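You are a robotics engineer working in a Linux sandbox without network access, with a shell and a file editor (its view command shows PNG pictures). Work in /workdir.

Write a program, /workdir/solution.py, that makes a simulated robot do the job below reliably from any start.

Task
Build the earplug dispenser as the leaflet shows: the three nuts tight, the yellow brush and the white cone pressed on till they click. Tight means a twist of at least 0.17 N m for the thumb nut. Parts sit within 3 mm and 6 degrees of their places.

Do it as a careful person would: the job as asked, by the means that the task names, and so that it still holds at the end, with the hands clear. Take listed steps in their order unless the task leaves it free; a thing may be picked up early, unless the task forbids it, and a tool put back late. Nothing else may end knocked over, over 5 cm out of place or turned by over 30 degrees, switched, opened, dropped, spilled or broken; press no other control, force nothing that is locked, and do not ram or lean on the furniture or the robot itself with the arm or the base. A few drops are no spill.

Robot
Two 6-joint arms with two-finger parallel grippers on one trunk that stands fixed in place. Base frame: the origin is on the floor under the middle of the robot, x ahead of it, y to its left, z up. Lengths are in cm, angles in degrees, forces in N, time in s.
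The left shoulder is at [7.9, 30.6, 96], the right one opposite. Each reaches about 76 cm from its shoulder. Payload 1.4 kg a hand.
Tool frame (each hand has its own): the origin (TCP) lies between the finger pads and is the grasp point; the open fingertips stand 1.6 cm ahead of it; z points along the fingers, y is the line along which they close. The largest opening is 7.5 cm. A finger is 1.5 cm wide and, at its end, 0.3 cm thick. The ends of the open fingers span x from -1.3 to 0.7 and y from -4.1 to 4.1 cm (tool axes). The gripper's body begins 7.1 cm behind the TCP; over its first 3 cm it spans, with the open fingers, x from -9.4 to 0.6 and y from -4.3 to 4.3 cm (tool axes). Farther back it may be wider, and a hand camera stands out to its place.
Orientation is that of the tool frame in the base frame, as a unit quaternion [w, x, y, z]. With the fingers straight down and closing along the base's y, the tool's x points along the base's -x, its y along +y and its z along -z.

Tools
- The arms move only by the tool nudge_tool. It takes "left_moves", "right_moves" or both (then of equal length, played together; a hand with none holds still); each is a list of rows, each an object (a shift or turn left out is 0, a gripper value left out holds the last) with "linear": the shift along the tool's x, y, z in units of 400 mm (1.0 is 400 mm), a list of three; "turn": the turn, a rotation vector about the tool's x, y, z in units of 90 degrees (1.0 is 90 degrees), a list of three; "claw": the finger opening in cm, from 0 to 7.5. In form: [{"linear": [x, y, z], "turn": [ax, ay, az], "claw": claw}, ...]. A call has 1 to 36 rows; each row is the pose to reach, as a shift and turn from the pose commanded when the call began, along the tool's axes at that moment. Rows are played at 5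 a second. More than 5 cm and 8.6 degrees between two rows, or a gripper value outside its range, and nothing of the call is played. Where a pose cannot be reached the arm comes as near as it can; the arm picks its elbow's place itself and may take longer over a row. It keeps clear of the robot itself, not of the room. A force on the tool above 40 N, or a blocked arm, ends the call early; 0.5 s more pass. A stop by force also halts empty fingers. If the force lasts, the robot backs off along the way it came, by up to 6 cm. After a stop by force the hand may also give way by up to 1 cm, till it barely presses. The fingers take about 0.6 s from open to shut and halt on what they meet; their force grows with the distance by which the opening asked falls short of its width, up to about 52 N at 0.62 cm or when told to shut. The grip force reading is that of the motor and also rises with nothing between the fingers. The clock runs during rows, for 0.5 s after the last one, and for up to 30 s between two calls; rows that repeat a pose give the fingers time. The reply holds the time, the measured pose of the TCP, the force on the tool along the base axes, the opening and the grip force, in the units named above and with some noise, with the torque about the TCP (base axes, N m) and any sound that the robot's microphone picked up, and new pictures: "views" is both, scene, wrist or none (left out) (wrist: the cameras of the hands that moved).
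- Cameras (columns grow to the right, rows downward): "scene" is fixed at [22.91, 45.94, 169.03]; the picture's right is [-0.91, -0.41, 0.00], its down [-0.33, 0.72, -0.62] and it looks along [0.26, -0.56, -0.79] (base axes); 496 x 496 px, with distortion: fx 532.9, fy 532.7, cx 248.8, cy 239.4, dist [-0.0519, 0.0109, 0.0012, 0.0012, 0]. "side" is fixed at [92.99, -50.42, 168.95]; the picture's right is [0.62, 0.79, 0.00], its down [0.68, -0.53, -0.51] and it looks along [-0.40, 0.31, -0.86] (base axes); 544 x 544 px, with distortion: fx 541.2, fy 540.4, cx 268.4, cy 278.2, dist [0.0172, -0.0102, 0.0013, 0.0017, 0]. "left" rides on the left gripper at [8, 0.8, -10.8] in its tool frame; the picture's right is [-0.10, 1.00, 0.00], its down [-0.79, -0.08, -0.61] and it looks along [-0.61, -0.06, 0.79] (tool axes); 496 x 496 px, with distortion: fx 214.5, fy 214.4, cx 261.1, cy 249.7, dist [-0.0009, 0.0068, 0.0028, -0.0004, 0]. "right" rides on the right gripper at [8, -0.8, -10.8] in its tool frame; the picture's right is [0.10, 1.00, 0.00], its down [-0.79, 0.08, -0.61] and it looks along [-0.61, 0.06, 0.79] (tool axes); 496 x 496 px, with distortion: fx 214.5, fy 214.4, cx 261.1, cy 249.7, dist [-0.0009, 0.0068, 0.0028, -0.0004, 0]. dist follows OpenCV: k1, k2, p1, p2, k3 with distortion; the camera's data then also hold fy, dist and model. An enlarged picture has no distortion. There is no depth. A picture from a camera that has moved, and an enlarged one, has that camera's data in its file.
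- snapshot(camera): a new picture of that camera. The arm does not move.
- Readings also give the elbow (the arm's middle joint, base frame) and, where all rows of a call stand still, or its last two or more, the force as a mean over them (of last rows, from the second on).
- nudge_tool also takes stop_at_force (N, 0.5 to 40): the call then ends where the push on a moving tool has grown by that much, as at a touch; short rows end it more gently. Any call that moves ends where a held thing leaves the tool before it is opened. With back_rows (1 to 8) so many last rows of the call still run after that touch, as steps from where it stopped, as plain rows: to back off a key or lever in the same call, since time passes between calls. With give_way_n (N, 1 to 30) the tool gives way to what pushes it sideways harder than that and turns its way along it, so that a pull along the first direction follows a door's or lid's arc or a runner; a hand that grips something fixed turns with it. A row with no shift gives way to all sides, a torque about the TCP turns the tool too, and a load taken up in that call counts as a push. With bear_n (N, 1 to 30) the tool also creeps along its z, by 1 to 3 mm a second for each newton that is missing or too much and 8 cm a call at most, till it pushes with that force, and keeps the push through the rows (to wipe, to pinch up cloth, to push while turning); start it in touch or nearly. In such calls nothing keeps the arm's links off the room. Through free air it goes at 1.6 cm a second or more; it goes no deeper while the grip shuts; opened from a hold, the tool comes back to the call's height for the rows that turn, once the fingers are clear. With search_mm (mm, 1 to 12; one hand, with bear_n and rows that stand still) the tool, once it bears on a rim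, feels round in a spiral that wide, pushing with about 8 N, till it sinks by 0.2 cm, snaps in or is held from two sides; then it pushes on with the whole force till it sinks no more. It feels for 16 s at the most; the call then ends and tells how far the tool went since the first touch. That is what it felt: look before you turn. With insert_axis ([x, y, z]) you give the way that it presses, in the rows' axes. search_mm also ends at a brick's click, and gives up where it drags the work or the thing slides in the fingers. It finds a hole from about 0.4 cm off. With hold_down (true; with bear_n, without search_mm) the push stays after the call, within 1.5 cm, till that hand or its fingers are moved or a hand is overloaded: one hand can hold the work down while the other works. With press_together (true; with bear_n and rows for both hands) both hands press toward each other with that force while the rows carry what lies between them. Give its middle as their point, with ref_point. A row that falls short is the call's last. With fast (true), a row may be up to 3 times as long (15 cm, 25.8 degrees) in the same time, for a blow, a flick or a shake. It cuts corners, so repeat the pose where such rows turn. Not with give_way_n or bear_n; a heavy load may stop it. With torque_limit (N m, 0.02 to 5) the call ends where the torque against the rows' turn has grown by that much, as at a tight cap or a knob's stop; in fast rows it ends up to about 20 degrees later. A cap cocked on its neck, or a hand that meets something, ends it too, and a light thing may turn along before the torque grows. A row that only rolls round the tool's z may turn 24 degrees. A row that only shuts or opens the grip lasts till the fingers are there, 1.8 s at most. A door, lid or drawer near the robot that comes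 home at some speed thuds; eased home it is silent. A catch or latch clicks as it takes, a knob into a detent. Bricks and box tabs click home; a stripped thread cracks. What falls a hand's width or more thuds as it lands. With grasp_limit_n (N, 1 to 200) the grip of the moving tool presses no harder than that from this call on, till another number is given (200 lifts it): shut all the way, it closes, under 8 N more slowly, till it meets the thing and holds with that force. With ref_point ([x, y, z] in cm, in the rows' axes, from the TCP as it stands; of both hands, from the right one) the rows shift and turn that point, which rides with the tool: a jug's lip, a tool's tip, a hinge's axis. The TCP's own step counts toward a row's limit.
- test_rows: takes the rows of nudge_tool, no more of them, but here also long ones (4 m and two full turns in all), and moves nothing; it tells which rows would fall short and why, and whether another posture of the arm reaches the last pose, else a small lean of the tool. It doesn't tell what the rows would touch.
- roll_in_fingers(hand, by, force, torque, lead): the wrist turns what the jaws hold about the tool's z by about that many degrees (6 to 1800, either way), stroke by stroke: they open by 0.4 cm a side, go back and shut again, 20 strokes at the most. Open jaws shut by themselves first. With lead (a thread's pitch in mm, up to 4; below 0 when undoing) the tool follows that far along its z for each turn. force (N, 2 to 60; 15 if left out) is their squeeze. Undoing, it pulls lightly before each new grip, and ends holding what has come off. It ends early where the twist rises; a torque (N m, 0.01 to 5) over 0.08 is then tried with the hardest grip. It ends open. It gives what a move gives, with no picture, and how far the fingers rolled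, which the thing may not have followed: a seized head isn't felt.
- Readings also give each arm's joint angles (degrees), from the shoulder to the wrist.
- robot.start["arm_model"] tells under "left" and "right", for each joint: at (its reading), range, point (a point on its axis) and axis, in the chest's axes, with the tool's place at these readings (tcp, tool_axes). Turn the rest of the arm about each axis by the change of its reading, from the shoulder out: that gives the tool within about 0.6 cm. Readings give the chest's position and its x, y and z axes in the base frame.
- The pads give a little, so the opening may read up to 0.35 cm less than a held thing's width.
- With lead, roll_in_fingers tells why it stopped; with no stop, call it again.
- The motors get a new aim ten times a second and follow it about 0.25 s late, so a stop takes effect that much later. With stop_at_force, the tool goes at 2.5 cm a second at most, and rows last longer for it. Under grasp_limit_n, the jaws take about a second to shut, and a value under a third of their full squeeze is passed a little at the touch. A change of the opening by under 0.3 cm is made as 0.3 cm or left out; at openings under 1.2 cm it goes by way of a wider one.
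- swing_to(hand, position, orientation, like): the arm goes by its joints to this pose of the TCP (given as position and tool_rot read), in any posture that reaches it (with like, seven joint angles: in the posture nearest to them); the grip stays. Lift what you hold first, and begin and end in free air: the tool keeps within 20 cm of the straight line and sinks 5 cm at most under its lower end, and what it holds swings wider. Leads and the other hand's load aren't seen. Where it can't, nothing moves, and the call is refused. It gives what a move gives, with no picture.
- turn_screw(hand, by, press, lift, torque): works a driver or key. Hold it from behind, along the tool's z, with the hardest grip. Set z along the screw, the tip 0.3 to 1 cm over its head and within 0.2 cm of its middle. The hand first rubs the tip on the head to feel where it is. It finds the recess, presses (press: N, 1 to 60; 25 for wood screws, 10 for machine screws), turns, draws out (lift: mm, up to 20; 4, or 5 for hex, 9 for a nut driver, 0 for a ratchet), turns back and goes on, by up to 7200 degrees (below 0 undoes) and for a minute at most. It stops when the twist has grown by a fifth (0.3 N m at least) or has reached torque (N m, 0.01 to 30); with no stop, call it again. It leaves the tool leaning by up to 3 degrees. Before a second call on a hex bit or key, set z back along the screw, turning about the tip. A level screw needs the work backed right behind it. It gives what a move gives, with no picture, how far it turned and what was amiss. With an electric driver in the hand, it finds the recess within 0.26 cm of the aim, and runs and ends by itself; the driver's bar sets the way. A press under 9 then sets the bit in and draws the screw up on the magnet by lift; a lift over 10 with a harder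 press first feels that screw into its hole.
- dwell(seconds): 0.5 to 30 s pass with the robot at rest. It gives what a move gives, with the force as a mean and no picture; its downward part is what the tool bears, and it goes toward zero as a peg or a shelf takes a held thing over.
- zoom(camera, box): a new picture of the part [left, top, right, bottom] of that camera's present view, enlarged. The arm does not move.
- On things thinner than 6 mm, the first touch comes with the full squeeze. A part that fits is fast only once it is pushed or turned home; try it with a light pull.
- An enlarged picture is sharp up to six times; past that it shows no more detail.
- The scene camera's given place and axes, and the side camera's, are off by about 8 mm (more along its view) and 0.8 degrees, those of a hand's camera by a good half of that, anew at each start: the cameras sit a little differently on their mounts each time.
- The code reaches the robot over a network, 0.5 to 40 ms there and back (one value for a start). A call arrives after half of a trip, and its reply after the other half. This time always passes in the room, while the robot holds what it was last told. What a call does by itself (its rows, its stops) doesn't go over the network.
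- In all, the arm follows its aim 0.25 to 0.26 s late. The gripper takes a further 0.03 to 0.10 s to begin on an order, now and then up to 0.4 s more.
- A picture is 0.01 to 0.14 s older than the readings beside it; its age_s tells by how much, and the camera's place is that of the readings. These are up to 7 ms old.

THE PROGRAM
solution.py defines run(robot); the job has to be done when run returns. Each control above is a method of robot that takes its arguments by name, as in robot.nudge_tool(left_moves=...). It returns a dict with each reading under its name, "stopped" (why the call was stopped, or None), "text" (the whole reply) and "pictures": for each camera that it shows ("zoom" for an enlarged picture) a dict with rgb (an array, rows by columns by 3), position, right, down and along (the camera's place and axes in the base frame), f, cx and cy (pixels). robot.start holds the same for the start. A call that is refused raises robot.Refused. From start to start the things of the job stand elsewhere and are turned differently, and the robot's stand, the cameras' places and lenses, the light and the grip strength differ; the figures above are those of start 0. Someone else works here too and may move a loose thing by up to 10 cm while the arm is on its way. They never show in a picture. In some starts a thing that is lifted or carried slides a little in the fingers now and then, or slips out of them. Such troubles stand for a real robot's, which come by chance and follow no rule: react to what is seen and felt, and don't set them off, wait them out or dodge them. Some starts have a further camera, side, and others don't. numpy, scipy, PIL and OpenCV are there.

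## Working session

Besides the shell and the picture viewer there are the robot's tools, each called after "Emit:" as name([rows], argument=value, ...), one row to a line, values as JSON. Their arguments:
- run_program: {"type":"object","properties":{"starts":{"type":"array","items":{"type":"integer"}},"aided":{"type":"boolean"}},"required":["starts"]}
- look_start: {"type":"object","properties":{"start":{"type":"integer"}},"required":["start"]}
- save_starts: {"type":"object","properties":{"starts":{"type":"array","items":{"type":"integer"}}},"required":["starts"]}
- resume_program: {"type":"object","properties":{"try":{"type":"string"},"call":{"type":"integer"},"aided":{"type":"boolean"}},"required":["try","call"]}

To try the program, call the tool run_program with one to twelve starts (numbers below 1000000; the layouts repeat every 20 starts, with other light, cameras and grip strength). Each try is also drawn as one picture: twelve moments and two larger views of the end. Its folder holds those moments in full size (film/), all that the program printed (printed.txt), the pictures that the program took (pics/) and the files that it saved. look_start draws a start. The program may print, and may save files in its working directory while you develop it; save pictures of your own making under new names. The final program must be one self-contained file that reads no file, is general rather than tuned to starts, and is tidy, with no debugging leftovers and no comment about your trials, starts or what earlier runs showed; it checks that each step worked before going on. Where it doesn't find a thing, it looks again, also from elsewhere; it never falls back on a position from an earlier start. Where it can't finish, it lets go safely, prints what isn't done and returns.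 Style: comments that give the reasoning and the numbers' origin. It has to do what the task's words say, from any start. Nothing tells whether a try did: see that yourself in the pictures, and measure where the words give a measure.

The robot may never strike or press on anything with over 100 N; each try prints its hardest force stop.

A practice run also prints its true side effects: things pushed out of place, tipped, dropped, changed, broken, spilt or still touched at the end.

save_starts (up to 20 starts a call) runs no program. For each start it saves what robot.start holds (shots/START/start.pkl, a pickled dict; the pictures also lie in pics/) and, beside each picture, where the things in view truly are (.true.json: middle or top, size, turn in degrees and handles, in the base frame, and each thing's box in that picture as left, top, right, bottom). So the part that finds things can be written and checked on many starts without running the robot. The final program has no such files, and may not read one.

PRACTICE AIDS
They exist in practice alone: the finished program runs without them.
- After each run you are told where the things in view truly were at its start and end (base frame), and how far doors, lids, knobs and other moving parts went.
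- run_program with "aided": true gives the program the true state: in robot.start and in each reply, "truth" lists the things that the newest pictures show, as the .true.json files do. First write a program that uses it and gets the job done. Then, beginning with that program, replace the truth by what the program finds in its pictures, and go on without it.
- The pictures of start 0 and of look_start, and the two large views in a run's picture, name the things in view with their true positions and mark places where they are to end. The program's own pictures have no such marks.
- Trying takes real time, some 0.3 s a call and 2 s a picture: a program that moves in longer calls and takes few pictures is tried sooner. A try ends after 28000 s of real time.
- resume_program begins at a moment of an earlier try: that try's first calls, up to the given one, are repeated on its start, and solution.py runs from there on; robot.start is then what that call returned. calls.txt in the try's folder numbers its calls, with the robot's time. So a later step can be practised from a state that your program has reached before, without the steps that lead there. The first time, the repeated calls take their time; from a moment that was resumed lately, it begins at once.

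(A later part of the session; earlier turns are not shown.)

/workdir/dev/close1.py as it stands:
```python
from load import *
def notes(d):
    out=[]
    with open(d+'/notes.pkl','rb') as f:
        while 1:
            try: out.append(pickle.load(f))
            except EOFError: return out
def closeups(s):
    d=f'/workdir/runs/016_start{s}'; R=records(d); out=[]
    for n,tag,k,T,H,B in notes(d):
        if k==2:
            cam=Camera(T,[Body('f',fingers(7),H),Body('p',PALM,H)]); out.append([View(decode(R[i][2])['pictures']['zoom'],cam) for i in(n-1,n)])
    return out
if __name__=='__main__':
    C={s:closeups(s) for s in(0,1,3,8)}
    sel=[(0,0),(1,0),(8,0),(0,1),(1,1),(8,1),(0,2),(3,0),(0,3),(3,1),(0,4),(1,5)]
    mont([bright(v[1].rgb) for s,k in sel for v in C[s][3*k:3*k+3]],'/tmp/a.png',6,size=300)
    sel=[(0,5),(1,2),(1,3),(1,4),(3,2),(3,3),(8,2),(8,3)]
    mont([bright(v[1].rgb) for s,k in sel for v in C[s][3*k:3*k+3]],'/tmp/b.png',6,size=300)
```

```bash
cd /workdir; cat src/h_look.py src/i_job.py
```

```text
# ---------------------------------------------------------------- the bench: what is where

PARKED = {"left": np.array([30.0, -15, 15, 75, 0, 0]), "right": np.array([-30.0, -15, 15, 75, 0, 0])}


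def parked(arm):
    return norm(arm.angles - PARKED[arm.side]) < 12


class Bench:
    """The two arms and all that is known to stand on the table."""

    def __init__(self, robot):
        self.robot = robot
        self.fixed = [Body(name, shape, np.eye(4)) for name, shape in (("board", BOARD), ("holders", HOLDERS), ("pegs", PEGS))]
        self.base = Body("base", BASE, np.eye(4))
        self.loose, self.built = [Part(kind, pose(place)) for kind, place in LAID.items()], [self.base]
        for _ in range(3):
            pictures = [robot.zoom(camera=name, box=[0, 0, *whole["rgb"].shape[1::-1]])["pictures"]["zoom"]
                        for name, whole in robot.start["pictures"].items()]
            match, world = find_board([View(picture, Camera(camera_pose(picture))) for picture in pictures], self.bodies)
            if match > 0.3:  # one clear view of the board gives twice that
                break
            back = [{"linear": [0, 0, -0.12]}]  # from higher up the hands' cameras see more
            robot.nudge_tool(left_moves=back, right_moves=back)
        else:
            raise Trouble("the board is not to be seen")
        self.sure = True  # whether the last look found its landmarks
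        self.arms = [Arm(robot, side, inv(world)) for side in ("right", "left")]

    @property
    def bodies(self):
        return self.fixed + self.built + self.loose

    def relief(self, without=None):
        return Relief([body for body in self.bodies if body is not without])

    def place_base(self, T):
        """Take the base, and with it all that is built, to stand at T."""
        Free(self.built, np.eye(6)).move(difference(T, self.base.T))

    def travel(self, arm, goal, opening=None):
        """Take an arm to a hand's pose or to joint angles, with the other arm out of its way."""
        for other in self.arms:
            if other is not arm and np.shape(goal) == (4, 4) and not parked(other):
                self.travel(other, PARKED[other.side])
        if np.shape(goal) == (4, 4):
            goal = arm.solve(goal)[0].clip(LOW, HIGH)
        path = self.relief(arm.held).route(arm, goal, arm.opening if opening is None else opening)
        rows = paced(path, 3.0 if arm.held else 4.0)
        # The fingers keep their opening till they have risen clear of what they stood beside.
        claws = [opening if k >= min(6, len(rows) // 2) else None for k in range(len(rows) + 3)]
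        return arm.follow(rows, claws, clear=True)

    def viewpoint(self, arm, target, distance, slant, skew, lead):
        """The hand's pose from which its camera sees a target, lead degrees off the picture's middle, clear of the fingers.

        The view slants from the vertical as asked: more where the arm would be stretched, less where it would be cramped."""
        x, y, _ = target - arm.shoulder[:3, 3]
        azimuth, tilts, seat = np.degrees(np.arctan2(y, x)) + skew, np.arange(slant % 3 - 15, 78, 3), arm.seat
        sights = np.array([attitude(azimuth, tilt) for tilt in tilts])
        R = sights @ rot((0, angle(seat[:3, 2], UP) - lead, 0))
        hands = poses(target - distance * sights[:, :, 2] - R @ seat[:3, 3], R)
        q, beyond = arm.solve(hands)
        lack = (beyond + 2.5).clip(0) + (3 - trunk_clearance(arm, hands)).clip(0) + 0.2 * norm(q - q.clip(LOW, HIGH), axis=1)
        return hands[(100 * lack + np.abs(tilts - slant)).argmin()]

    def seat_camera(self, arm):
        """Learn how the camera sits on its hand from its view of the fingers, against the bright table."""
        foot = arm.shoulder[:3, 3] * (1, 1, 0)
        out = (-13, -22 if arm.side == "right" else 22, 0) - foot
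        self.travel(arm, self.viewpoint(arm, foot + min(norm(out), 41) * unit(out), 28, 25, 0, 0), 7)
        views = []
        for opening in (7, 4, 0.8):
            arm.claw(opening)
            blockers = [Body("fingers", fingers(arm.opening), np.eye(4)), Body("palm", PALM, np.eye(4))]
            views.append(arm.picture(Camera(arm.seat, blockers), 120, 170, 280))
        free = Free([view.camera for view in views], arm.spread[SEAT, SEAT])
        locate([(view, view.camera.blockers[0]) for view in views], free, [], 0.6)
        arm.learn(np.eye(36)[SEAT], free)

    def look(self, arm, spots=(), tiles=(), marks=None, drift=0.0):
        """Take a whole picture and enlarged ones, and learn from the landmarks in them where the camera is.

        The base lies loose on the board. With drift (cm) it may have slid, and takes its share of what the fit finds."""
        camera, rates = arm.camera(), arm.camera_rates()
        marks = self.built if drift else marks or self.fixed + self.built
        others = list(dict.fromkeys(self.bodies + marks))
        slides = drift * np.eye(6)[:, [0, 1, 5]] * (1, 1, 7)
        sways = -slides
        sways[:3, 2] = np.radians(np.cross(sways[3:, 2], camera.T[:3, 3] - self.base.T[:3, 3]))
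        free = Free([camera, *camera.blockers] + [arm.held] * bool(arm.held),
                    rates @ arm.spread @ rates.T + sways @ sways.T + doubt(0.01, 0.02))
        views = [arm.picture(camera, 0, 0, 496)]
        first = locate(list(product(views, marks)), free, others, 0.55, tries=2)
        views += [arm.close_up(camera, points) for points in spots] + [arm.picture(camera, *tile) for tile in tiles]
        share = fit(list(product(views, marks)), free, others, (6, 4, 2, 2))
        note("look", arm.side, first, share, free.surprise, difference(free.T, free.start), views=views, bodies=others)
        self.sure = share > 0.25 + 0.002 * free.surprise ** 2
        if self.sure:
            arm.learn(rates, free)
            slid = slides @ sways.T @ free.stiffness @ difference(free.T, free.start)
            self.place_base(moved(self.base.T, slid[:3], slid[3:]))
        free.move(difference(arm.hand @ arm.seat, free.T))
        if drift and not self.sure:
            raise Trouble("the base is not where it was seen")
        return views


# ---------------------------------------------------------------- looking for parts

SURVEY = {"right": [((-11, -34, 0), -10), ((-11, -12, 0), 15), ((-10, 10, 0), -15)],
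          "left": [((-10, 12, 0), 15), ((-11, 32, 0), 15), ((-10, 38, 0), -25)]}
TILES = [(left, top, 176) for top in (0, 140) for left in (0, 160, 320)]
SCATTERED = [LID, NUT, SHORT, BRUSH, CONE, LONG, TUBE]  # the easiest to tell come first


class Searching(Bench):
    """Keeping the list of loose parts complete."""

    def lookout(self, arm, points, options, but=None):
        """The cost and the hand's pose of the best view of some points. Earlier options of viewpoint are preferred."""
        hands = np.array([self.viewpoint(arm, points.mean(0), *option) for option in product(*options)])
        free = self.relief().depth(hands, np.r_[finger_points(0, 7.5), BODY_POINTS]) < -2
        hidden = [np.any([body.hides(points + 0.2 * UP, eye) for body in self.bodies if body is not but], 0).mean()
                  for eye in (hands @ arm.seat)[:, :3, 3]]
        cost = strain(arm, hands).clip(0, 50) + np.linspace(0, 1.8, len(hands)) + 5 * np.array(hidden) + 100 * ~free
        return cost.min(), hands[cost.argmin()]

    def scan(self, arm, hand, target, spots=(), tiles=()):
        self.travel(arm, hand, 7)
        views = self.look(arm, spots, tiles, self.fixed + self.built + [part for part in self.loose if part.kind.keyed])
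        return Scan(stitched(views[1:]), 0.9 * norm(views[0].camera.T[:3, 3] - target), wood_tint(views[0]), self.bodies)

    def around(self, point, radius):
        """Scans of a round patch from two sides."""
        ring, scans = point + radius * np.array([heading(a) for a in range(0, 360, 45)]), []
        for skews in ((-25, -8), (25, 8)):
            options = ((23 + radius, 30 + radius), (30, 41, 52), skews, [10 + radius])
            ways = [(*self.lookout(arm, np.array([point + UP]), options), arm) for arm in self.arms]
            _, hand, arm = min(ways, key=lambda way: way[0] + norm(way[2].hand[:3, 3] - point) / 30)
            scans.append(self.scan(arm, hand, point, [np.r_[ring, [point + min(radius, 5) * UP]]]))
        return scans

    def missing(self, kind):
        return len(kind.places) - sum(part.kind is kind for part in self.loose + self.built[1:])

    def accept(self, offers, least):
        for score, part in distinct(offers):
            if score > least and self.missing(part.kind) and not any(overlap(part, other) for other in self.loose):
                note("found", part.name, score, part.middle, angle(part.T[:3, 2], UP))
                self.loose.append(part)

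    def gather(self, offers):
        """Take missing parts from among these scores and parts. Doubtful ones get a closer look first."""
        checked = []
        for score, part in offers:
            if 0.7 * LIKELY < score < CERTAIN and self.missing(part.kind):
                rivals = sorted([s for s, other in checked if other.kind is part.kind and other not in self.loose])
                if len(rivals) < self.missing(part.kind) or score > 0.75 * rivals[-self.missing(part.kind)]:
                    scans = self.around(part.middle, part.kind.size + 2)
                    was = score, part.middle
                    score, part = (find_parts([part.kind], scans, self.bodies, part.middle, 2.5) + [(0, part)])[0]
                    note("closer", part.name, *was, score, part.middle, angle(part.T[:3, 2], UP), views=[scans[-1].view], bodies=[part])
            checked.append((score, part))
            self.accept(checked, CERTAIN)
        self.accept(checked, LIKELY)

    def survey(self, kinds, askew=0):
        """Look over the whole table for parts of these kinds."""
        scans = [self.scan(arm, self.viewpoint(arm, np.array(target), 40, 32, skew + askew, 25), target, tiles=TILES)
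                 for arm in self.arms for target, skew in SURVEY[arm.side]]
        offers = find_parts(kinds, scans, self.bodies)
        scans.clear()
        self.gather(offers)

    def seek(self, part):
        """Look for a part round the place where it was last seen: on the table, then on what is built."""
        self.loose.remove(part)
        near, wanted = np.r_[part.middle[:2], 0], self.missing(part.kind)
        scans = self.around(near, 14)
        self.gather(find_parts([part.kind], scans, self.bodies, near, 14))
        for plate in self.built[:0:-1]:
            if plate.kind in DECKS and self.missing(part.kind) == wanted:
                self.accept(find_parts([part.kind], scans, self.bodies, plate.middle, 7, DECKS[plate.kind]), LIKELY)

    def seek_base(self):
        """Find the base anew, wherever on the board it has been pushed."""
        options = ((34, 40), (30, 41), (0, -20, 20), [15])
        _, hand, arm = min(((*self.lookout(arm, self.base.T[None, :3, 3], options), arm) for arm in self.arms),
                           key=lambda way: way[0])
        self.travel(arm, hand, 7)
        views = self.look(arm, marks=self.fixed)
        results = [(0.4, self.base.T)]
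        for x, y, yaw in product(range(-9, 10, 3), range(-9, 10, 3), (-20, 0, 20)):
            self.place_base(moved(results[0][1], (x, y, 0), UP * yaw))
            free = Free(self.built, doubt((1.2, 1.2, 0.001), (0.001, 0.001, 8)))
            results.append((locate(list(product(views, self.built)), free, self.built, tries=1), self.base.T))
        self.place_base(max(results, key=lambda result: result[0])[1])
        note("base", difference(self.base.T, np.eye(4)), views=views, bodies=self.bodies)


# ---------------------------------------------------------------- taking and placing

NEAR_VIEWS = ((19, 23, 28, 34), (35, 45, 55), (0, -25, 25), [12])


def turned(spread, R):
    """A pose's covariance, given along the axes R, along the world's."""
    both = np.kron(np.eye(2), R)
    return both @ spread @ both.T


def extent(part, margin=0.0):
    points = apply(part.T, part.kind.corners)
    return points + margin * unit(points - part.middle)


class Handling(Searching):
    """Moving one part at a time."""

    def refit(self, part, views, shift=0.4, turn=6):
        """Find a part anew near where it is thought to lie. Gives the share of its edges that showed."""
        pairs = list(product(views, [part]))
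        spread = doubt((shift, shift, shift / 3), min(turn, 2.5 * turn / part.kind.size))
        share = locate(pairs, Free([part], unspun(spread, part), pose(part.middle)), self.bodies)
        # On level ground it can only lie in a few ways, which settles its height and tilt.
        corners, axis = extent(part), part.T[:3, 2]
        floor = ground(corners) + sum(z for x, y, z in PEDESTALS if norm(part.middle[:2] - (x, y)) < 0.6)
        rests = [*part.kind.rests, 180 * part.kind.flips]
        rest = min(rests, key=lambda tilt: abs(tilt - angle(axis, UP)))
        level = np.ptp(floor) == 0 and abs(corners[:, 2].min() - floor[0]) < 0.4
        if level and abs(rest - angle(axis, UP)) < 8 and rest % 90 == 0:
            R = swing(axis, rot(rest * unit(np.cross(UP, axis))) @ UP) @ part.T[:3, :3]
            part.T = pose(part.middle - R @ part.kind.middle, R)
            x, y, z = unit(part.middle - views[0].camera.T[:3, 3])  # along this line it looks the same
            part.T = moved(part.T, (floor[0] - extent(part)[:, 2].min()) * np.r_[np.array([x, y]) / min(z, -0.5), 1])
            spread = doubt((0.1, 0.1, 0.05), (0.2, 0.2, 2))
            share = fit(pairs, Free([part], unspun(spread, part), pose(part.middle)), self.bodies)
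        note("refit", part.name, share, part.T[:3, 3], angle(part.T[:3, 2], UP), views=views, bodies=self.bodies)
        return share

    def look_at_held(self, arm, spots, drift=0.0):
        """Measure how the held part sits in the fingers."""
        part = arm.held
        views = self.look(arm, spots, drift=drift)
        pairs, results, pad = list(product(views, [part])), [(0.25, arm.hand @ arm.grip)], apply(arm.hand, PAD)
        # The jaws centre it and set it square; along them it may have slid or swung, now and then a long way.
        for grip, slid, price in ((arm.taken, 0.12, 0), (arm.grip, 0.5, 0.05)):
            part.T = arm.hand @ grip
            spread = turned(doubt((slid, 0.05, slid), (1.5, 25 * slid, 1.5)), arm.hand[:3, :3])
            share = locate(pairs, Free([part], unspun(spread, part), pose(pad)), self.bodies, tries=2)
            results.append((share - price, part.T))
        part.T = max(results, key=lambda result: result[0])[1]
        # Only its size in the picture tells how far off a part is. Blur makes a small one look up to 2 mm too far,
        # and a nut's knurls leave it in doubt: that is taken to have slid up or down rather than away.
        sight, slide = unit(pad - views[0].camera.T[:3, 3]), apply(part.T @ inv(arm.taken), PAD) - pad
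        leaning = sight * (1, 1, 0.3)
        farther = leaning @ slide / (leaning @ sight)
        if part.kind.size < 2.5:
            part.T = moved(part.T, -sight * (0.75 * farther if part.kind is NUT else np.clip(0.7 * farther, -0.1, 0.2)))
        arm.grip = inv(arm.hand) @ part.T
        note("held", part.name, results[1][0], results[2][0], farther, apply(arm.grip, part.kind.middle) - apply(arm.taken, part.kind.middle), difference(arm.grip, arm.taken)[3:], views=views, bodies=self.bodies)
        return views

    def suits(self, arm, goal):
        """Whether the held part, as it has swung in the fingers, can still be brought to a goal."""
        hands = (goal @ inv(arm.grip))[None]
        return (norm(difference(arm.grip, arm.taken)[3:]) < 10
                or strain(arm, hands)[0] < 10 and self.relief(arm.held).depth(hands, BODY_POINTS, 1)[0] < 0)

    def gap(self, hand, part):
        """How much wider than a part the jaws have room to open there."""
        relief = self.relief(part)
        return next((gap for gap, margin, _ in ROOMS if relief.fits(hand[None], part.kind.width, gap, margin)[0]), ROOMS[-1][0])

    def inspect(self, arm, part, opening=None):
        """Look at a part from above and near by, and find it anew. Gives the share of its edges that showed."""
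        self.travel(arm, self.lookout(arm, extent(part), NEAR_VIEWS, part)[1], opening)
        return self.refit(part, self.look(arm, [extent(part, 1.2)])[1:], 0.5, 8)

    def take(self, leg):
        """Pick up the leg's part. Gives the leg as it is after a close look."""
        arm, part, kind = leg.arm, leg.part, leg.part.kind
        hand, wide = np.eye(4), min(kind.width + 3, 7.4)
        for near in range(3):
            if near:
                hand = leg.start @ leg.grasp
                above = max(extent(part)[:, 2].max() - apply(hand, PAD)[2], 0) + 1.3
                self.travel(arm, raised(hand, above + 2.5), wide)
                if self.relief(part).depth(arm.hand[None], SIGHT_LINE, 0)[0] > 0:
                    break  # something hides it from here, so the first look has to do
                share = self.refit(part, self.look(arm, [extent(part, 0.7)])[1:], 0.15, 3)
            else:
                share = self.inspect(arm, part, wide)
            if share < 0.35:
                raise Gone(f"the {kind.name} is not where it was seen")
            leg = Leg(arm, part, picks(arm, part, self.relief(part)), leg.ahead)
            if np.isinf(leg.cost):
                raise Trouble(f"the {kind.name} can't be reached")
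            change = difference(leg.start @ leg.grasp, hand)
            if norm(change[:3]) < 1.5 and norm(change[3:]) < 12:
                break
        hand = leg.start @ leg.grasp
        opening = kind.width + self.gap(hand, part)
        slack = np.diag(1 / np.array([0.13, 0.13, 0.13, 2.5, 2.5, 3]))
        arm.line(raised(hand, above), claw=opening)
        arm.settle(raised(hand, above), PAD, slack / (1 + opening - kind.width))
        arm.line(hand, 0.6)
        if arm.settle(hand, PAD, slack, 8) > 4:
            raise Trouble(f"the fingers don't get round the {kind.name}")
        # A light touch first lets hand and part find each other's middle. Thin walls get the full squeeze anyway.
        arm.claw([(kind.width - 0.15) * (kind.width > 1)] * 3 + [0] * 4, 7, grasp_limit_n=kind.squeeze)
        note("took", kind.name, arm.side, arm.opening, arm.reply[arm.side + "_grip_force"], difference(arm.hand, hand))
        if not arm.clasps(kind):
            arm.claw(max(opening, min(arm.opening + 0.5, 7.5)))
            raise Gone(f"the fingers missed the {kind.name}")
        # The jaws have drawn the part to their middle and set it square.
        axis = leg.start[:3, 2] * np.sign(leg.start[:3, 2] @ part.T[:3, 2])
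        R = swing(part.T[:3, 2], axis) @ part.T[:3, :3]
        part.T = pose(apply(leg.start, kind.middle) - R @ kind.middle, R)
        leg.start, leg.goal = part.T, leg.goal @ inv(leg.start) @ part.T
        miss = difference(inv(arm.hand) @ hand, np.eye(4)) * (1, 0, 1, 0, 1, 0)
        arm.held, arm.clicked = part, False
        arm.grip = arm.taken = pose(miss[:3], rot(miss[3:])) @ inv(hand) @ part.T
        arm.line(raised(arm.hand, 2.5), 0.8)
        return leg

    def align(self, arm, goal, point, height):
        """Bring the held part to where the shoulder alone, lowering it by this height, takes it to a goal."""
        hand = goal @ inv(arm.grip)
        sink = arm.rates(arm.solve(hand)[0], point)[:3, 1]
        hand = moved(hand, sink * height / sink[2])
        weights = np.diag(1 / np.array([0.05, 0.05, 0.25, 1.5, 1.5, 0.5 if arm.held.kind.spins >= 180 else 3]))
        weights[:2, 2] = -sink[:2] / sink[2] * weights[0, 0]
        if norm(difference(hand, arm.hand)[:3]) > 0.5:
            arm.line(hand, 0.6)
        return arm.settle(hand, apply(arm.grip @ inv(goal), point), weights)

    def engage(self, arm, mouth, tip, depth):
        """Lower the held part till its tip (a point of its own frame) is that deep in the mouth of its guide.

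        Where it meets the rim, the wrist bears down lightly and sways sideways while the sinking shoulder
        slides it forward, so it combs the rim for the hole."""
        shoulder, sway = np.eye(6)[[1, 4]]
        for push in range(7):
            miss = apply(arm.held.T, tip) - mouth
            note("sink", miss, arm.reply[arm.side + "_ft_force"])
            if miss[2] < -depth or norm(miss[:2]) > 0.5:
                break
            rates = arm.rates(arm.angles, mouth)[:3]
            if miss[2] > 0.08 and push < 3:
                arm.follow([arm.angles - shoulder * (miss[2] + 0.35) / rates[2, 1]])
                continue
            centre = arm.rest(arm.q) + arm.effort(arm.q, -1.5 * UP) * (0, 0.5, 0, 1, 1, 1)
            centre += shoulder * friction(arm.q) - sway * (rates[:2, 4] @ miss[:2]) / (rates[:, 4] @ rates[:, 4])
            swings = np.repeat([1, -1, 0.85, -0.7, 0.5], 2) * (1.5 + 0.2 * push)
            arm.send([centre + sway * a - shoulder * 0.025 * k / rates[2, 1] for k, a in enumerate([*swings, 0])])
        return (apply(arm.held.T, tip) - mouth)[2] < -depth

    def insert(self, leg, place):
        """Start the held part on its guide. Gives its pose at the leg's end."""
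        arm, part, kind = leg.arm, leg.part, leg.part.kind
        end = inv(self.base.T) @ leg.goal
        start = raised(end, place[2] + kind.entry - apply(end, kind.corners)[:, 2].min())
        tip = apply(inv(start), place + UP * kind.entry)
        guide = next((body for body in self.built[1:] if body.kind is kind.guide), None)
        spots = [np.r_[apply(raised(start, 1), kind.corners), [place + UP * (kind.entry - 1)]]]
        if kind.spins == 360:
            spots = [rod + np.r_[np.eye(3), -np.eye(3)] * 2 for rod in np.array(on_rods(ROD_TOP + 0.5))]

        def frame():
            """The base's frame after a new look, shifted by the play of the part that guides."""
            views = self.look_at_held(arm, [apply(self.base.T, points) for points in spots], 0.04)
            if not self.suits(arm, self.base.T @ end):
                raise Trouble(f"the {kind.name} has swung in the fingers")
            if not guide:
                return self.base.T
            middle = apply(self.base.T, guide.kind.places[0] + guide.kind.middle)
            guide.T = moved(guide.T, middle - guide.middle)
            fit(list(product(views, [guide])), Free([guide], doubt((0.05, 0.05, 0.02), 0.2)), self.bodies)
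            return moved(self.base.T, guide.middle - middle)

        self.travel(arm, raised(self.base.T @ start, 1.5) @ inv(arm.grip))
        T = frame() @ start
        self.align(arm, T, apply(T, tip), 0.5)
        forth = unit((T[:3, 3] - apply(arm.hand, (0, 0, -20))) * (1, 1, 0))
        # The aim is least sure along the line of sight. The card gets more tries, as it can't be set down elsewhere.
        for short in (0, -0.1, 0.1) * 5 if kind is CARD else (0, 0.15, -0.12, 0.3, -0.25, 0.45):
            T = moved(frame() @ start, -short * forth)
            mouth = apply(T, tip)
            self.align(arm, T, mouth, 0.5)
            depth = min(0.7 * kind.entry, 0.45)
            if self.engage(arm, mouth, tip, depth):
                T = frame()
                miss = apply(part.T, tip) - apply(T @ start, tip)
                note("engaged", miss)
                if norm(miss[:2]) < 0.7 and miss[2] < 0.1 - depth:
                    return moved(T @ end, miss * (0.7, 0.7, 0))
            arm.line(raised(arm.hand, mouth[2] + 0.6 - apply(part.T, tip)[2]), 0.6)
        raise Trouble(f"the {kind.name} would not go in")

    def lower(self, arm, goal):
        """Slide the held part down to a goal."""
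        for push in range(3):
            height = (arm.held.middle - apply(goal, arm.held.kind.middle))[2]
            note("down", height, difference(arm.held.T, goal), arm.reply[arm.side + "_ft_force"])
            if height < 0.15:
                return
            arm.line(raised(goal, -0.1 - 0.15 * push) @ inv(arm.grip), 0.8)

    def set_down(self, arm, goal):
        """Put the held part down and let go of it."""
        part, hand, floor = arm.held, goal @ inv(arm.taken), apply(goal, arm.held.kind.corners)[:, 2].min()
        self.travel(arm, raised(hand, 1.5 + max(floor - apply(hand @ arm.grip, part.kind.corners)[:, 2].min(), 0)))
        self.look_at_held(arm, [extent(part, 0.7)])
        if not self.suits(arm, goal):
            goal = raised(part.T, floor - extent(part)[:, 2].min())
        hand = goal @ inv(arm.grip)
        arm.line(raised(hand, 0.5), 0.6)
        arm.settle(raised(hand, 0.5), PAD, np.diag(1 / np.array([0.4, 0.4, 0.2, 1, 1, 5])), 3)
        self.lower(arm, raised(goal, -0.1))
        self.let_go(arm)
        part.T = goal

    def let_go(self, arm):
        part = arm.held
        arm.held = None
        arm.send([arm.rest(arm.q)] * 4, [None] + [part.kind.width + self.gap(arm.hand, part)] * 3)
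        arm.line(raised(arm.hand, max(extent(part)[:, 2].max() - apply(arm.hand, PAD)[2], 0) + 3), 0.8)
```

```bash
cd /workdir; cat src/j_build.py; cat dev/main.py dev/common.py dev/why.py dev/ck.py dev/build.py
```

```text
# ---------------------------------------------------------------- fastening

TIGHT = 0.33  # N m: about twice what the task asks, since the reading is good to some hundredths only
SEATED = np.diag(1 / np.array([0.3, 0.3, 0.25, 3, 3, 8]))  # how well the open fingers must stand round a nut


class Fastening(Handling):
    """Screwing nuts down and pressing clips home."""

    def nut_height(self, arm, nut, sweep):
        """Look at a nut on its rod. Gives its height above its seat."""
        seat = inv(self.base.T) @ nut.T
        self.travel(arm, raised(self.base.T @ sweep[len(sweep) // 2], seat[2, 3] - NUT_SEAT + 2), 4.4)
        views = self.look(arm, [extent(nut, 1)], drift=0.2)
        seen = Part(NUT, nut.T)
        share = locate([(views[1], seen)], Free([seen], doubt((0.04, 0.04, 0.2), 0.5)),
                       [body for body in self.bodies if body is not nut], tries=2)
        note("nut", share, seen.T[2, 3], difference(self.base.T, np.eye(4)), views=views, bodies=[seen])
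        if share < 0.3:
            raise Trouble("a nut is not on its rod")
        nut.T[2, 3] = seen.T[2, 3]
        return max(nut.T[2, 3] - NUT_SEAT, 0)

    def turns(self, arm, nut, degrees):
        """Joint angles that centre the jaws on a nut and carry them round it, clockwise, by each of these angles."""
        hand, axis = arm.hand, pose(nut.middle)
        hand = moved(hand, hand[:3, 1] * (hand[:3, 1] @ (nut.middle - hand[:3, 3])))
        return arm.solve(np.array([axis @ pose(R=rot(-UP * a)) @ inv(axis) @ hand for a in degrees]))[0]

    def tighten(self, arm, nut, span, idle):
        """One stroke in small steps with the hardest grip. Tells whether the nut is tight.

        A seated nut takes about 0.015 N m more for each degree. idle is what the torque reads as a free nut turns."""
        arm.claw(0, 1, grasp_limit_n=200)
        done, twists = 0, [0, 0.1]
        path = self.turns(arm, nut, range(span + 1))
        while done < span and abs(arm.opening - NUT.width) < 0.4:
            step = min(15 if twists[-1] < 0.06 else 8 if twists[-1] < 0.17 else 4, span - done)
            way, aims = arm.lead(path[done + step:done:-4][::-1])
            twists.append(arm.send(aims, None, way)[arm.side + "_wrist_torque"][2] - idle)
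            done += step
            if twists[-1] > TIGHT and twists[-2] > TIGHT - 0.1:
                break
        note("tighten", done, np.array(twists[2:]), arm.opening)
        arm.send([arm.rest(arm.q)])
        return twists[-1] > TIGHT - 0.03 and twists[-2] > TIGHT - 0.1

    def screw_down(self, nut):
        """Run a nut down its thread with light strokes, which slip where it seats, and tighten it."""
        seat = moved(nut.T, UP * (NUT_SEAT - nut.T[2, 3]))
        relief = self.relief(nut)
        arm, (worth, sweep) = max(((arm, widest_sweep(arm, seat, relief)) for arm in self.arms), key=lambda way: way[1][0])
        sweep, span = inv(self.base.T) @ sweep, 5 * (len(sweep) - 1)
        readings, snug, unseen = [0.08], False, np.inf
        for _ in range(int(2 * 360 * THREAD / PITCH / span)):
            back = sweep[::-1]
            if unseen > 6:
                height, unseen, back = self.nut_height(arm, nut, sweep), 0, sweep[len(sweep) // 2::-1]
            # On the way back the fingertips stay beside the nut's head, but over the collar's wall.
            first = raised(self.base.T @ sweep[0], height)
            path = arm.solve(np.r_[raised(self.base.T @ back, max(height, 0.6)), [first]])[0]
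            way, aims = arm.lead(paced(np.r_[[arm.angles], path], 4.1))
            arm.send([arm.aim] + aims + [aims[-1]] * 2 + [arm.rest(way[-1])],
                     [max(arm.opening, 3.1)] * 3 + [4] * (len(aims) - 3) + [3.3] * 4, way[:-4], grasp_limit_n=200)
            unseen += 1
            if arm.settle(first, PAD, SEATED, 3) > 2.2:
                unseen = np.inf
            elif snug or height < 0.01:
                if self.tighten(arm, nut, span, np.median(readings)):
                    arm.claw(3.1, 1)
                    if self.nut_height(arm, nut, sweep) > 0.35:
                        raise Trouble("a nut jams above its seat")
                    nut.T[2, 3] = NUT_SEAT
                    return
                snug = False
            else:
                count = span // 8 + 1
                way, aims = arm.lead(self.turns(arm, nut, span * np.r_[np.arange(0.5, count), count] / count))
                reply = arm.send([arm.aim] + aims, NUT.width - 0.2, way)
                readings.append(reply[arm.side + "_wrist_torque"][2])
                note("stroke", height, arm.opening, reply[arm.side + "_grip_force"], readings[-1])
                snug = height < 0.35 and readings[-1] > np.median(readings) + 0.055
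                if reply[arm.side + "_grip_force"] > 4:
                    height = max(height - PITCH * span / 360, 0)
                    nut.T[2, 3] = NUT_SEAT + height
                else:
                    unseen = np.inf
            if unseen > 6:
                arm.claw(3.1, 1)
        raise Trouble("a nut does not get tight")

    def press_home(self, arm):
        """Press the held part straight down, each time harder, till it clicks. Push fits take 24 N at most.

        The pushes are short: the soft wrist trails them so far that a lasting one counts as a blocked arm."""
        for force in (14, 20, 26, 26, 31, 36):
            if not arm.clicked:
                light, hard = [arm.rest(arm.q) + arm.effort(arm.q, -f * UP) for f in (3, force)]
                reply = arm.send(np.linspace(light, hard, 4)[[0, 1, 2, 3, 3, 2, 1, 0]])
                note("press", force, arm.held.T[:3, 3], reply[arm.side + "_ft_force"], extra(reply))
        if not arm.clicked:
            raise Trouble(f"the {arm.held.name} does not click")

    def confirm(self, arm, part, place):
        """Check by a look that a part which was let go sits at its place, and count it as built."""
        kind = part.kind
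        spin = rotvec(self.base.T[:3, :3].T @ part.T[:3, :3])[2]
        R = self.base.T[:3, :3] @ rot(UP * (kind.spins * round(spin / kind.spins) if kind.keyed else spin))
        home = inv(self.base.T) @ pose(apply(self.base.T, place), R)
        for again in (False, True):
            part.T = self.base.T @ home
            if again:
                self.travel(arm, self.lookout(arm, extent(part), ((19, 24), (55, 45, 65), (-25, 25, 0), [12]), part)[1], 7)
            views = self.look(arm, [extent(part, 0.7)], drift=0.1)
            free = Free([part], unspun(doubt((0.1, 0.1, 0.2 + kind.fall / 2), 2.5 / kind.size), part), pose(part.middle))
            share = locate(list(product(views, [part])), free, self.bodies, tries=3)
            miss = difference(free.T, free.start)
            sight = unit(part.middle - views[0].camera.T[:3, 3])
            if sight[2] < -0.6 and miss[2] < 0:  # it can't be under its place; from above it may only look so
                miss[:3] -= sight * miss[2] / sight[2]
            note("confirm", kind.name, share, miss, views=views, bodies=self.bodies)
            if (share > 0.3 and norm(miss[:2]) < 0.35 and miss[2] < (0.4 if kind is NUT else 0.2)
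                    and np.abs(miss[3:]).max() < max(5, 12 / kind.size)):
                part.T = self.base.T @ home
                self.loose.remove(part)
                self.built.append(part)
                return
        raise (Trouble if share > 0.4 else Gone)(f"the {kind.name} does not sit at its place")


# ---------------------------------------------------------------- the whole job

class Job(Fastening):
    """The leaflet's steps in their order. A step that goes wrong is begun anew."""

    leg = None

    def carry(self, leg, place):
        """Do one leg. Tells whether its part is now at its place."""
        self.leg = leg = self.take(leg)
        arm, part = leg.arm, leg.part
        if not leg.last:
            self.set_down(arm, leg.goal)
            return False
        goal = self.insert(leg, place)
        if part.kind in (BRUSH, CONE):
            self.press_home(arm)
        else:
            self.lower(arm, goal)
        self.let_go(arm)
        self.confirm(arm, part, place)
        return True

    def withdraw(self):
        """Open fingers that clasp something, and raise the hands that are at work."""
        for arm in self.arms:
            arm.held = None
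            if arm.reply[arm.side + "_grip_force"] > 4:
                arm.claw(arm.opening + 0.8)
            if not parked(arm):
                arm.line(raised(arm.hand, 4))

    def recover(self, trouble):
        """Free the hand, setting down what it holds, and find anew what is gone."""
        leg = self.leg
        if leg and leg.arm.held and not isinstance(trouble, Gone):
            self.set_down(leg.arm, easy_place(leg.arm, leg.start, self.relief(leg.part)))
        else:
            self.withdraw()
        if not self.sure:
            self.seek_base()
        if isinstance(trouble, Gone) and leg.part in self.loose:
            self.seek(leg.part)

    def persist(self, tries, step, *arguments):
        """Do a step, recovering and beginning it anew where it goes wrong."""
        trouble = None
        for _ in range(tries):
            try:
                if trouble:
                    self.recover(trouble)
                return step(*arguments)
            except Trouble as new:
                note("TROUBLE", new)
                trouble = new
        raise trouble

    def bring(self, kind, place, spoilt, surveys):
        """Bring a part of this kind to a place in the dispenser. Gives that part, or None if it is nowhere to be found."""
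        for _ in range(5):
            while surveys and not any(part.kind is kind for part in self.loose):
                self.survey([kind], surveys.pop(0))
            parts = [part for part in self.loose if part.kind is kind]
            if not parts:
                return None
            self.leg = plan(self, parts, place, spoilt)
            note("LEG", kind.name, self.leg.arm.side, self.leg.cost, self.leg.last, self.leg.arm.reply["clock"])
            if np.isinf(self.leg.cost):
                raise Gone(f"the {kind.name} can't be reached")
            try:
                if self.carry(self.leg, place):
                    return self.leg.part
            except Trouble:
                spoilt.append(self.leg.grasp)
                raise
        raise Trouble(f"no grasp suits the {kind.name}")

    def build(self, steps):
        """Do the steps, taking each off the list when it is done."""
        for arm in self.arms[::-1]:
            self.persist(3, self.seat_camera, arm)
        self.persist(3, self.survey, SCATTERED)
        self.go_on(steps)

    def go_on(self, steps):
        while steps:
            kind, place = steps[0]
            save(self)
            part = self.persist(8, self.bring, kind, np.array(place), [], [-14, 14, 0])
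            if not part:
                raise Trouble(f"the {kind.name} is nowhere to be found")
            if kind is NUT and SCREW:
                save(self)
                self.persist(3, self.screw_down, part)
            steps.pop(0)

    def leave(self):
        """Put down what is still held, and take both hands away."""
        self.recover(None)
        for arm in self.arms:
            if not parked(arm):
                self.travel(arm, PARKED[arm.side])


def run(robot):
    steps = [(kind, place) for kind in KINDS for place in kind.places]
    try:
        job = Job(robot)
        try:
            job.build(steps)
        finally:
            job.persist(3, job.leave)
    except Trouble as trouble:
        print(f"Stopped: {trouble}.")
    print("Not done: " + ", ".join(kind.name for kind, _ in steps) + "." if steps else "The dispenser is built.")
SCREW=True
def main(robot):
    real_run(robot)
KN={k.name:k for k in KINDS}
def save(B):
    """checkpoint for resume_program, keyed by the call number"""
    d={'arms':[{k:v for k,v in vars(A).items() if k not in('robot','held','reply','lens')}|{'held':B.loose.index(A.held) if A.held else None,'lens':{**A.lens,'rgb':[0]*496},'reply':{**A.reply,'pictures':None}} for A in B.arms],
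       'loose':[(p.name,p.T) for p in B.loose],'built':[(p.name,p.T) for p in B.built]}
    pickle.dump(d,open('ck_%d.pkl'%NOTE['robot'].n,'wb')); note('SAVED', 'real %.0f'%(time.time()-NOTE['t0']))
NOTE['t0']=time.time()
def restore(robot,f,cls):
    d=pickle.load(open(f,'rb')); B=cls.__new__(cls); B.robot=robot; B.sure=True
    B.fixed=[Body(n,sh,np.eye(4)) for n,sh in(("board", BOARD), ("holders", HOLDERS), ("pegs", PEGS))]
    B.base=Body('base',BASE,dict(d['built']).get('base',np.eye(4)))
    B.loose=[Part(KN[n],T) for n,T in d['loose']]; B.built=[B.base]+[Part(KN[n],T) for n,T in d['built'] if n!='base']; B.arms=[]
    for a in d['arms']:
        A=Arm.__new__(Arm); A.drag,A.bias=np.zeros((2,6)); vars(A).update(a); A.robot=robot; A.held=None if a['held'] is None else B.loose[a['held']]; B.arms.append(A)
    return B
def extra(r): return [l for l in r['text'].split('\n') if not l.startswith(('clock','left_','right_','chest','right joints','left joints'))]
from ck import *
from show import *
def why(B,arm,part,options=None,top=6):
    kind=part.kind; rel=B.relief(part)
    options=aliases(kind,part.T) if options is None else options
    G=grasps(kind)[0]
    hands=(options@G[:,None]); gi=np.repeat(np.arange(len(G)),len(options)); hands=hands.reshape(-1,4,4)
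    q,b=arm.solve(hands); ok=(np.minimum(q-LOW,HIGH-q).min(-1)>2)&(b<2)&(hands[:,2,2]<.1); hands,b,gi,q=hands[ok],b[ok],gi[ok],q[ok]
    f=rel.depth(hands,finger_points(kind.width,kind.width+.4),0); d=rel.depth(hands,BODY_POINTS,1); b2=arm.solve(raised(hands,4))[1]
    worst=np.max([b+.15,b2+.15,f+.15,d+.4],0)
    for i in np.argsort(worst)[:top]: print('  tilt %.0f beyond %.2f lifted %.2f fingers %.2f body %.2f'%(angle(hands[i,:3,2],-UP),b[i],b2[i],f[i],d[i]),q[i],apply(inv(G[gi[i]]),kind.middle))
if __name__=='__main__':
    B=ck('030/179',800); A=B.arms[0]; p=[p for p in B.loose if p.kind is NUT][0]
    print(p.middle,angle(p.T[:3,2],UP),A.shoulder[:3,3],rotvec(A.shoulder[:3,:3]),A.state[ZERO],[(x.name,x.middle) for x in B.loose]); why(B,A,p)
    print(picks(A,p,B.relief(p))[0].min())
    B=ck('030/175',1041); A=B.arms[0]; p=[p for p in B.loose if p.kind is TUBE][0]
    print(p.middle,angle(p.T[:3,2],UP),A.shoulder[:3,3],rotvec(A.shoulder[:3,:3]),A.state[ZERO],[(x.name,x.middle) for x in B.loose]); why(B,A,p)
    print(picks(A,p,B.relief(p))[0].min())
from load import *
import time
exec(open('/workdir/dev/common.py').read())
def ck(run,n):
    import glob
    return restore(None,glob.glob('/workdir/runs/'+run.replace('/','_start'))[0]+'/ck_%d.pkl'%n,Job)
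"""build.py [main.py] : src/*.py (+ dev recorder + main) -> solution.py"""
import glob,sys
s=''.join(open(f).read() for f in sorted(glob.glob('/workdir/src/*.py')))
if len(sys.argv)>1:
    s+='\n\n'+open('/workdir/dev/note.py').read()+open('/workdir/dev/rec.py').read()
    for m in sys.argv[1:]: s+='\n\n'+open(m).read()
open('/workdir/solution.py','w').write(s); compile(s,'solution.py','exec'); print(len(s.splitlines()),'lines')
```

```bash
cd /workdir; ls runs | tail -12; cat dev/show.py | head -60; grep -n "STOP" runs/030_start169/log.txt | cut -c1-260
```

```text
029_start154
029_start155
029_start157
029_start158
030_start162
030_start164
030_start167
030_start169
030_start172
030_start173
030_start175
030_start179
"""show.py run tag first last [step] : overlays of noted views -> /tmp/a.png ; joints(run,a,b,side)"""
from load import *
from close1 import notes
SH={k.name:k.shape for k in KINDS}|{'board':BOARD,'base':BASE,'holders':HOLDERS,'pegs':PEGS}
def rd(r): return glob.glob('/workdir/runs/'+r.replace('/','_start'))[0]
def joints(run,a,b,side='right'):
    A=Arm.__new__(Arm); A.side=side; q0=None
    for i,(n,k,r) in enumerate(records(rd(run))):
        if a<=i<=b and n!='zoom':
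            q=A.motor_angles(r); print(i,n[:5],len(k.get(side+'_moves',[])),q if q0 is None else q-q0,r[side+'_position'],r[side+'_ft_force'],r[side+'_gripper_width'],r['stopped'] or ''); q0=q
def noted(run,tags,a,b):
    d=rd(run); R=records(d); out=[]
    for n,tag,k,T,H,B in notes(d):
        if a<=n<=b and tag in tags.split(','):
            side=R[n][1]['camera']; w=[r[side+'_gripper_width'] for _,_,r in R[:n] if side+'_gripper_width' in r][-1]
            cam=Camera(T,[Body('f',fingers(w),H),Body('p',PALM,H)])
            out.append((n,[View(decode(R[i][2])['pictures']['zoom'],cam) for i in range(n-k+1,n+1)],[Body(m,SH[m],t) for m,t in B]))
    return out
if __name__=='__main__':
    a=sys.argv
    if a[2] in('right','left'): joints(a[1],int(a[3]),int(a[4]),a[2])
    else:
        N=noted(a[1],a[2],int(a[3]),int(a[4]))[::int(a[5]) if len(a)>5 else 1]; I=[(n,overlay(v,B,v.camera.blockers)) for n,V,B in N for v in V][:12]
        mont([i for n,i in I],'/tmp/a.png',min(len(I),3 if len(I)<7 else 4),labels=[n for n,i in I],size=496 if len(I)<7 else 400)
424:706 STOP ['the right forearm leant on something, up to 47 N', 'hardest press of base, trunk or arm so far: 32 N', 'stops so far: 1', 'stopped in row 8 (right hand): the arm was blocked (forearm on something outside); the commanded pose is now the measured 
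431:722 STOP ['the right forearm leant on something, up to 40 N', 'hardest press of base, trunk or arm so far: 40 N', 'stops so far: 2', 'stopped in row 4 (right hand): the arm was blocked (forearm on something outside); the commanded pose is now the measured 
494:842 STOP ['hardest press of base, trunk or arm so far: 40 N', 'stops so far: 2', 'stopped in row 3 (right hand): the held thing left the tool; the commanded pose is now the measured one']
605:989 STOP ['hardest press of base, trunk or arm so far: 40 N', 'stops so far: 2', 'stopped in row 3 (right hand): the held thing left the tool; the commanded pose is now the measured one']
```

```bash
cd /workdir; cat dev/t_plan.py dev/ed.py dev/load.py dev/note.py dev/rec.py; df -h /workdir | tail -1
```

```text
from load import *
import resource
def stand(s): return {3:(0,-5),15:(0,-5),16:(0,-5),6:(-15,-15),9:(-15,-15),18:(-15,-15)}.get(s%20,(0,0))
def origin(s): return np.array([61+float(os.environ.get("DX",0))+stand(s)[0],-12+stand(s)[1],75.1])
K={k.name:k for k in KINDS}
class FA(Arm):
    def __init__(s,side,floor): s.side=side; s.guess=floor@pose(SHOULDERS[side]); s.state=FIRST_GUESS.copy(); s.held=None
def fake(s):
    B=Bench.__new__(Bench); B.fixed=[Body(n,sh,np.eye(4)) for n,sh in(("board", BOARD), ("holders", HOLDERS), ("pegs", PEGS))]
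    B.base=Body('base',BASE,np.eye(4)); B.built=[B.base]; B.loose=[Part(k,pose(p)) for k,p in LAID.items()]+[Part(K[n],T) for n,T in pickle.load(open('/workdir/dev/lay.pkl','rb'))[s]]
    B.arms=[FA(x,pose(-origin(s))) for x in('right','left')]; return B
def one(s):
    B=fake(s); o=f'{s}:'; t=time.time()
    for k in KINDS:
        o+=' |'+k.name[:2]
        for pl in k.places:
            o+=' '
            for i in range(4):
                L=plan(B,[p for p in B.loose if p.kind is k],np.array(pl))
                if i==0: o+='%.1f'%L.cost
                o+=L.arm.side[0].upper()+'>'.join('%.0f'%angle((T@L.grasp)[:3,2],-UP)+('(%.1f)'%b if b>-1.8 else '') for T in(L.start,L.goal) for b in[L.arm.solve(T@L.grasp)[1]])
                L.part.T=L.goal
                if L.last or not np.isfinite(L.cost): break
            L.part.T=pose(pl); B.loose.remove(L.part); B.built.append(L.part)
    print(o,'%.0fs %dM'%(time.time()-t,resource.getrusage(0).ru_maxrss//1000),flush=True)
if __name__=='__main__':
    from multiprocessing import Pool
    with Pool(2) as p: p.map(one,[int(a) for a in sys.argv[1:]] or range(20),1)
def sub(f,a,b,n=1):
    f=f if f.startswith('/') else '/workdir/src/'+f+'.py'
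    s=open(f).read(); assert a in s,(f,a); open(f,'w').write(s.replace(a,b) if n==0 else s.replace(a,b,n))
def between(f,a,b,new):
    """replace from the start of a up to (not including) b; b None: to the end"""
    f=f if f.startswith('/') else '/workdir/src/'+f+'.py'
    s=open(f).read(); i=s.index(a); j=len(s) if b is None else s.index(b,i+1); open(f,'w').write(s[:i]+new+s[j:])
import os; os.environ["OMP_NUM_THREADS"]=os.environ["OPENBLAS_NUM_THREADS"]="1"
import glob,sys,pickle,time
sys.path.insert(0,'/workdir/dev')
from util import *
for _f in sorted(glob.glob('/workdir/src/*.py')):
    exec(compile(open(_f).read(),_f,'exec'))
exec(open('/workdir/dev/note.py').read())
np.set_printoptions(precision=2,suppress=True,linewidth=200)
def bright(a,g=.7): return (255*(a/255.)**g).astype('uint8')
def overlay(view,bodies,others=(),up=1,crop=None):
    im=bright(view.rgb)
    if up!=1: im=cv2.resize(im,None,fx=up,fy=up,interpolation=cv2.INTER_CUBIC)
    for b in bodies:
        P,px,n,d=drawn(view,b.T,seen_edges(view.camera.T[:3,3],b,list(bodies)+list(others)))
        if not len(P): continue
        o,c=edge_offsets(view,px,n,2)
        for p,g in zip(px,(c>0)&(abs(o)<1.2)):
            u,v=np.round((p+.5)*up-.5).astype(int); im[v,u]=(0,255,0) if g else (255,0,0)
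    return im
def records(d):
    out=[]
    with open(d+'/rec.pkl','rb') as f:
        while True:
            try: out.append(pickle.load(f))
            except Exception: return out
def decode(r):
    r=dict(r); r['pictures']={k:{**p,'rgb':cv2.imdecode(p['rgb'],1)} for k,p in r['pictures'].items()}; return r
class EndOfRecord(Exception): pass
class Replay:
    class Refused(Exception): pass
    def __init__(s,d,stop=None): s.R=records(d); s.start=decode(s.R[0][2]); s.n=0; s.stop=stop
    def __getattr__(s,name):
        def call(**kw):
            s.n+=1
            if s.n>=len(s.R) or s.n==s.stop: raise EndOfRecord('end')
            if s.R[s.n][0]!=name: raise EndOfRecord(f'call {s.n}: {name} but recorded {s.R[s.n][0]}')
            return decode(s.R[s.n][2])
        return call
NOTE={'n':0,'shots':[]}
def note(*a,views=None,bodies=()):
    R=NOTE.get('robot'); n=R.n if R else 0
    print(n,*[('%.2f'%x if isinstance(x,(float,np.floating)) else str(x).replace('  ',' ').replace('  ',' ')) for x in a])
    if views and R and not NOTE.get('replay'):
        with open('notes.pkl','ab') as f: pickle.dump((n,a[0],len(views),views[0].camera.T,views[0].camera.blockers[0].T,[(b.name,b.T) for b in bodies]),f)
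import pickle, sys, time, traceback
np.set_printoptions(precision=2, suppress=True, linewidth=200)
class Recorder:
    def __init__(s, robot):
        s.robot, s.f, s.n = robot, open('rec.pkl', 'wb'), 0
        s.start, s.Refused = robot.start, robot.Refused
        s.real = {}
        s.put('start', {}, robot.start)
    def put(s, name, kw, r):
        r = dict(r)
        r['pictures'] = {k: {**p, 'rgb': cv2.imencode('.png', p['rgb'])[1]} for k, p in (r.get('pictures') or {}).items()}
        pickle.dump((name, kw, r), s.f); s.f.flush()
    def __getattr__(s, name):
        def call(**kw):
            t = time.time(); r = getattr(s.robot, name)(**kw); s.n += 1
            e = s.real.setdefault(name, [0, 0]); e[0] += 1; e[1] += time.time() - t
            s.put(name, kw, {**r, 'real': time.time() - t}); return r
        return call
real_run = run
def run(robot):
    out = sys.stdout; sys.stdout = open('log.txt', 'w', buffering=1); t = time.time(); R = Recorder(robot); msg = ''; NOTE['robot'] = R
    try: msg = main(R) or ''
    except Exception: msg = traceback.format_exc()[-600:]; traceback.print_exc(file=sys.stdout)
    sys.stdout = out
    print(msg, 'real %.0f' % (time.time() - t), {k: (v[0], round(v[1])) for k, v in R.real.items()})
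/dev/vda        252G  5.7G   76G   7% /
```

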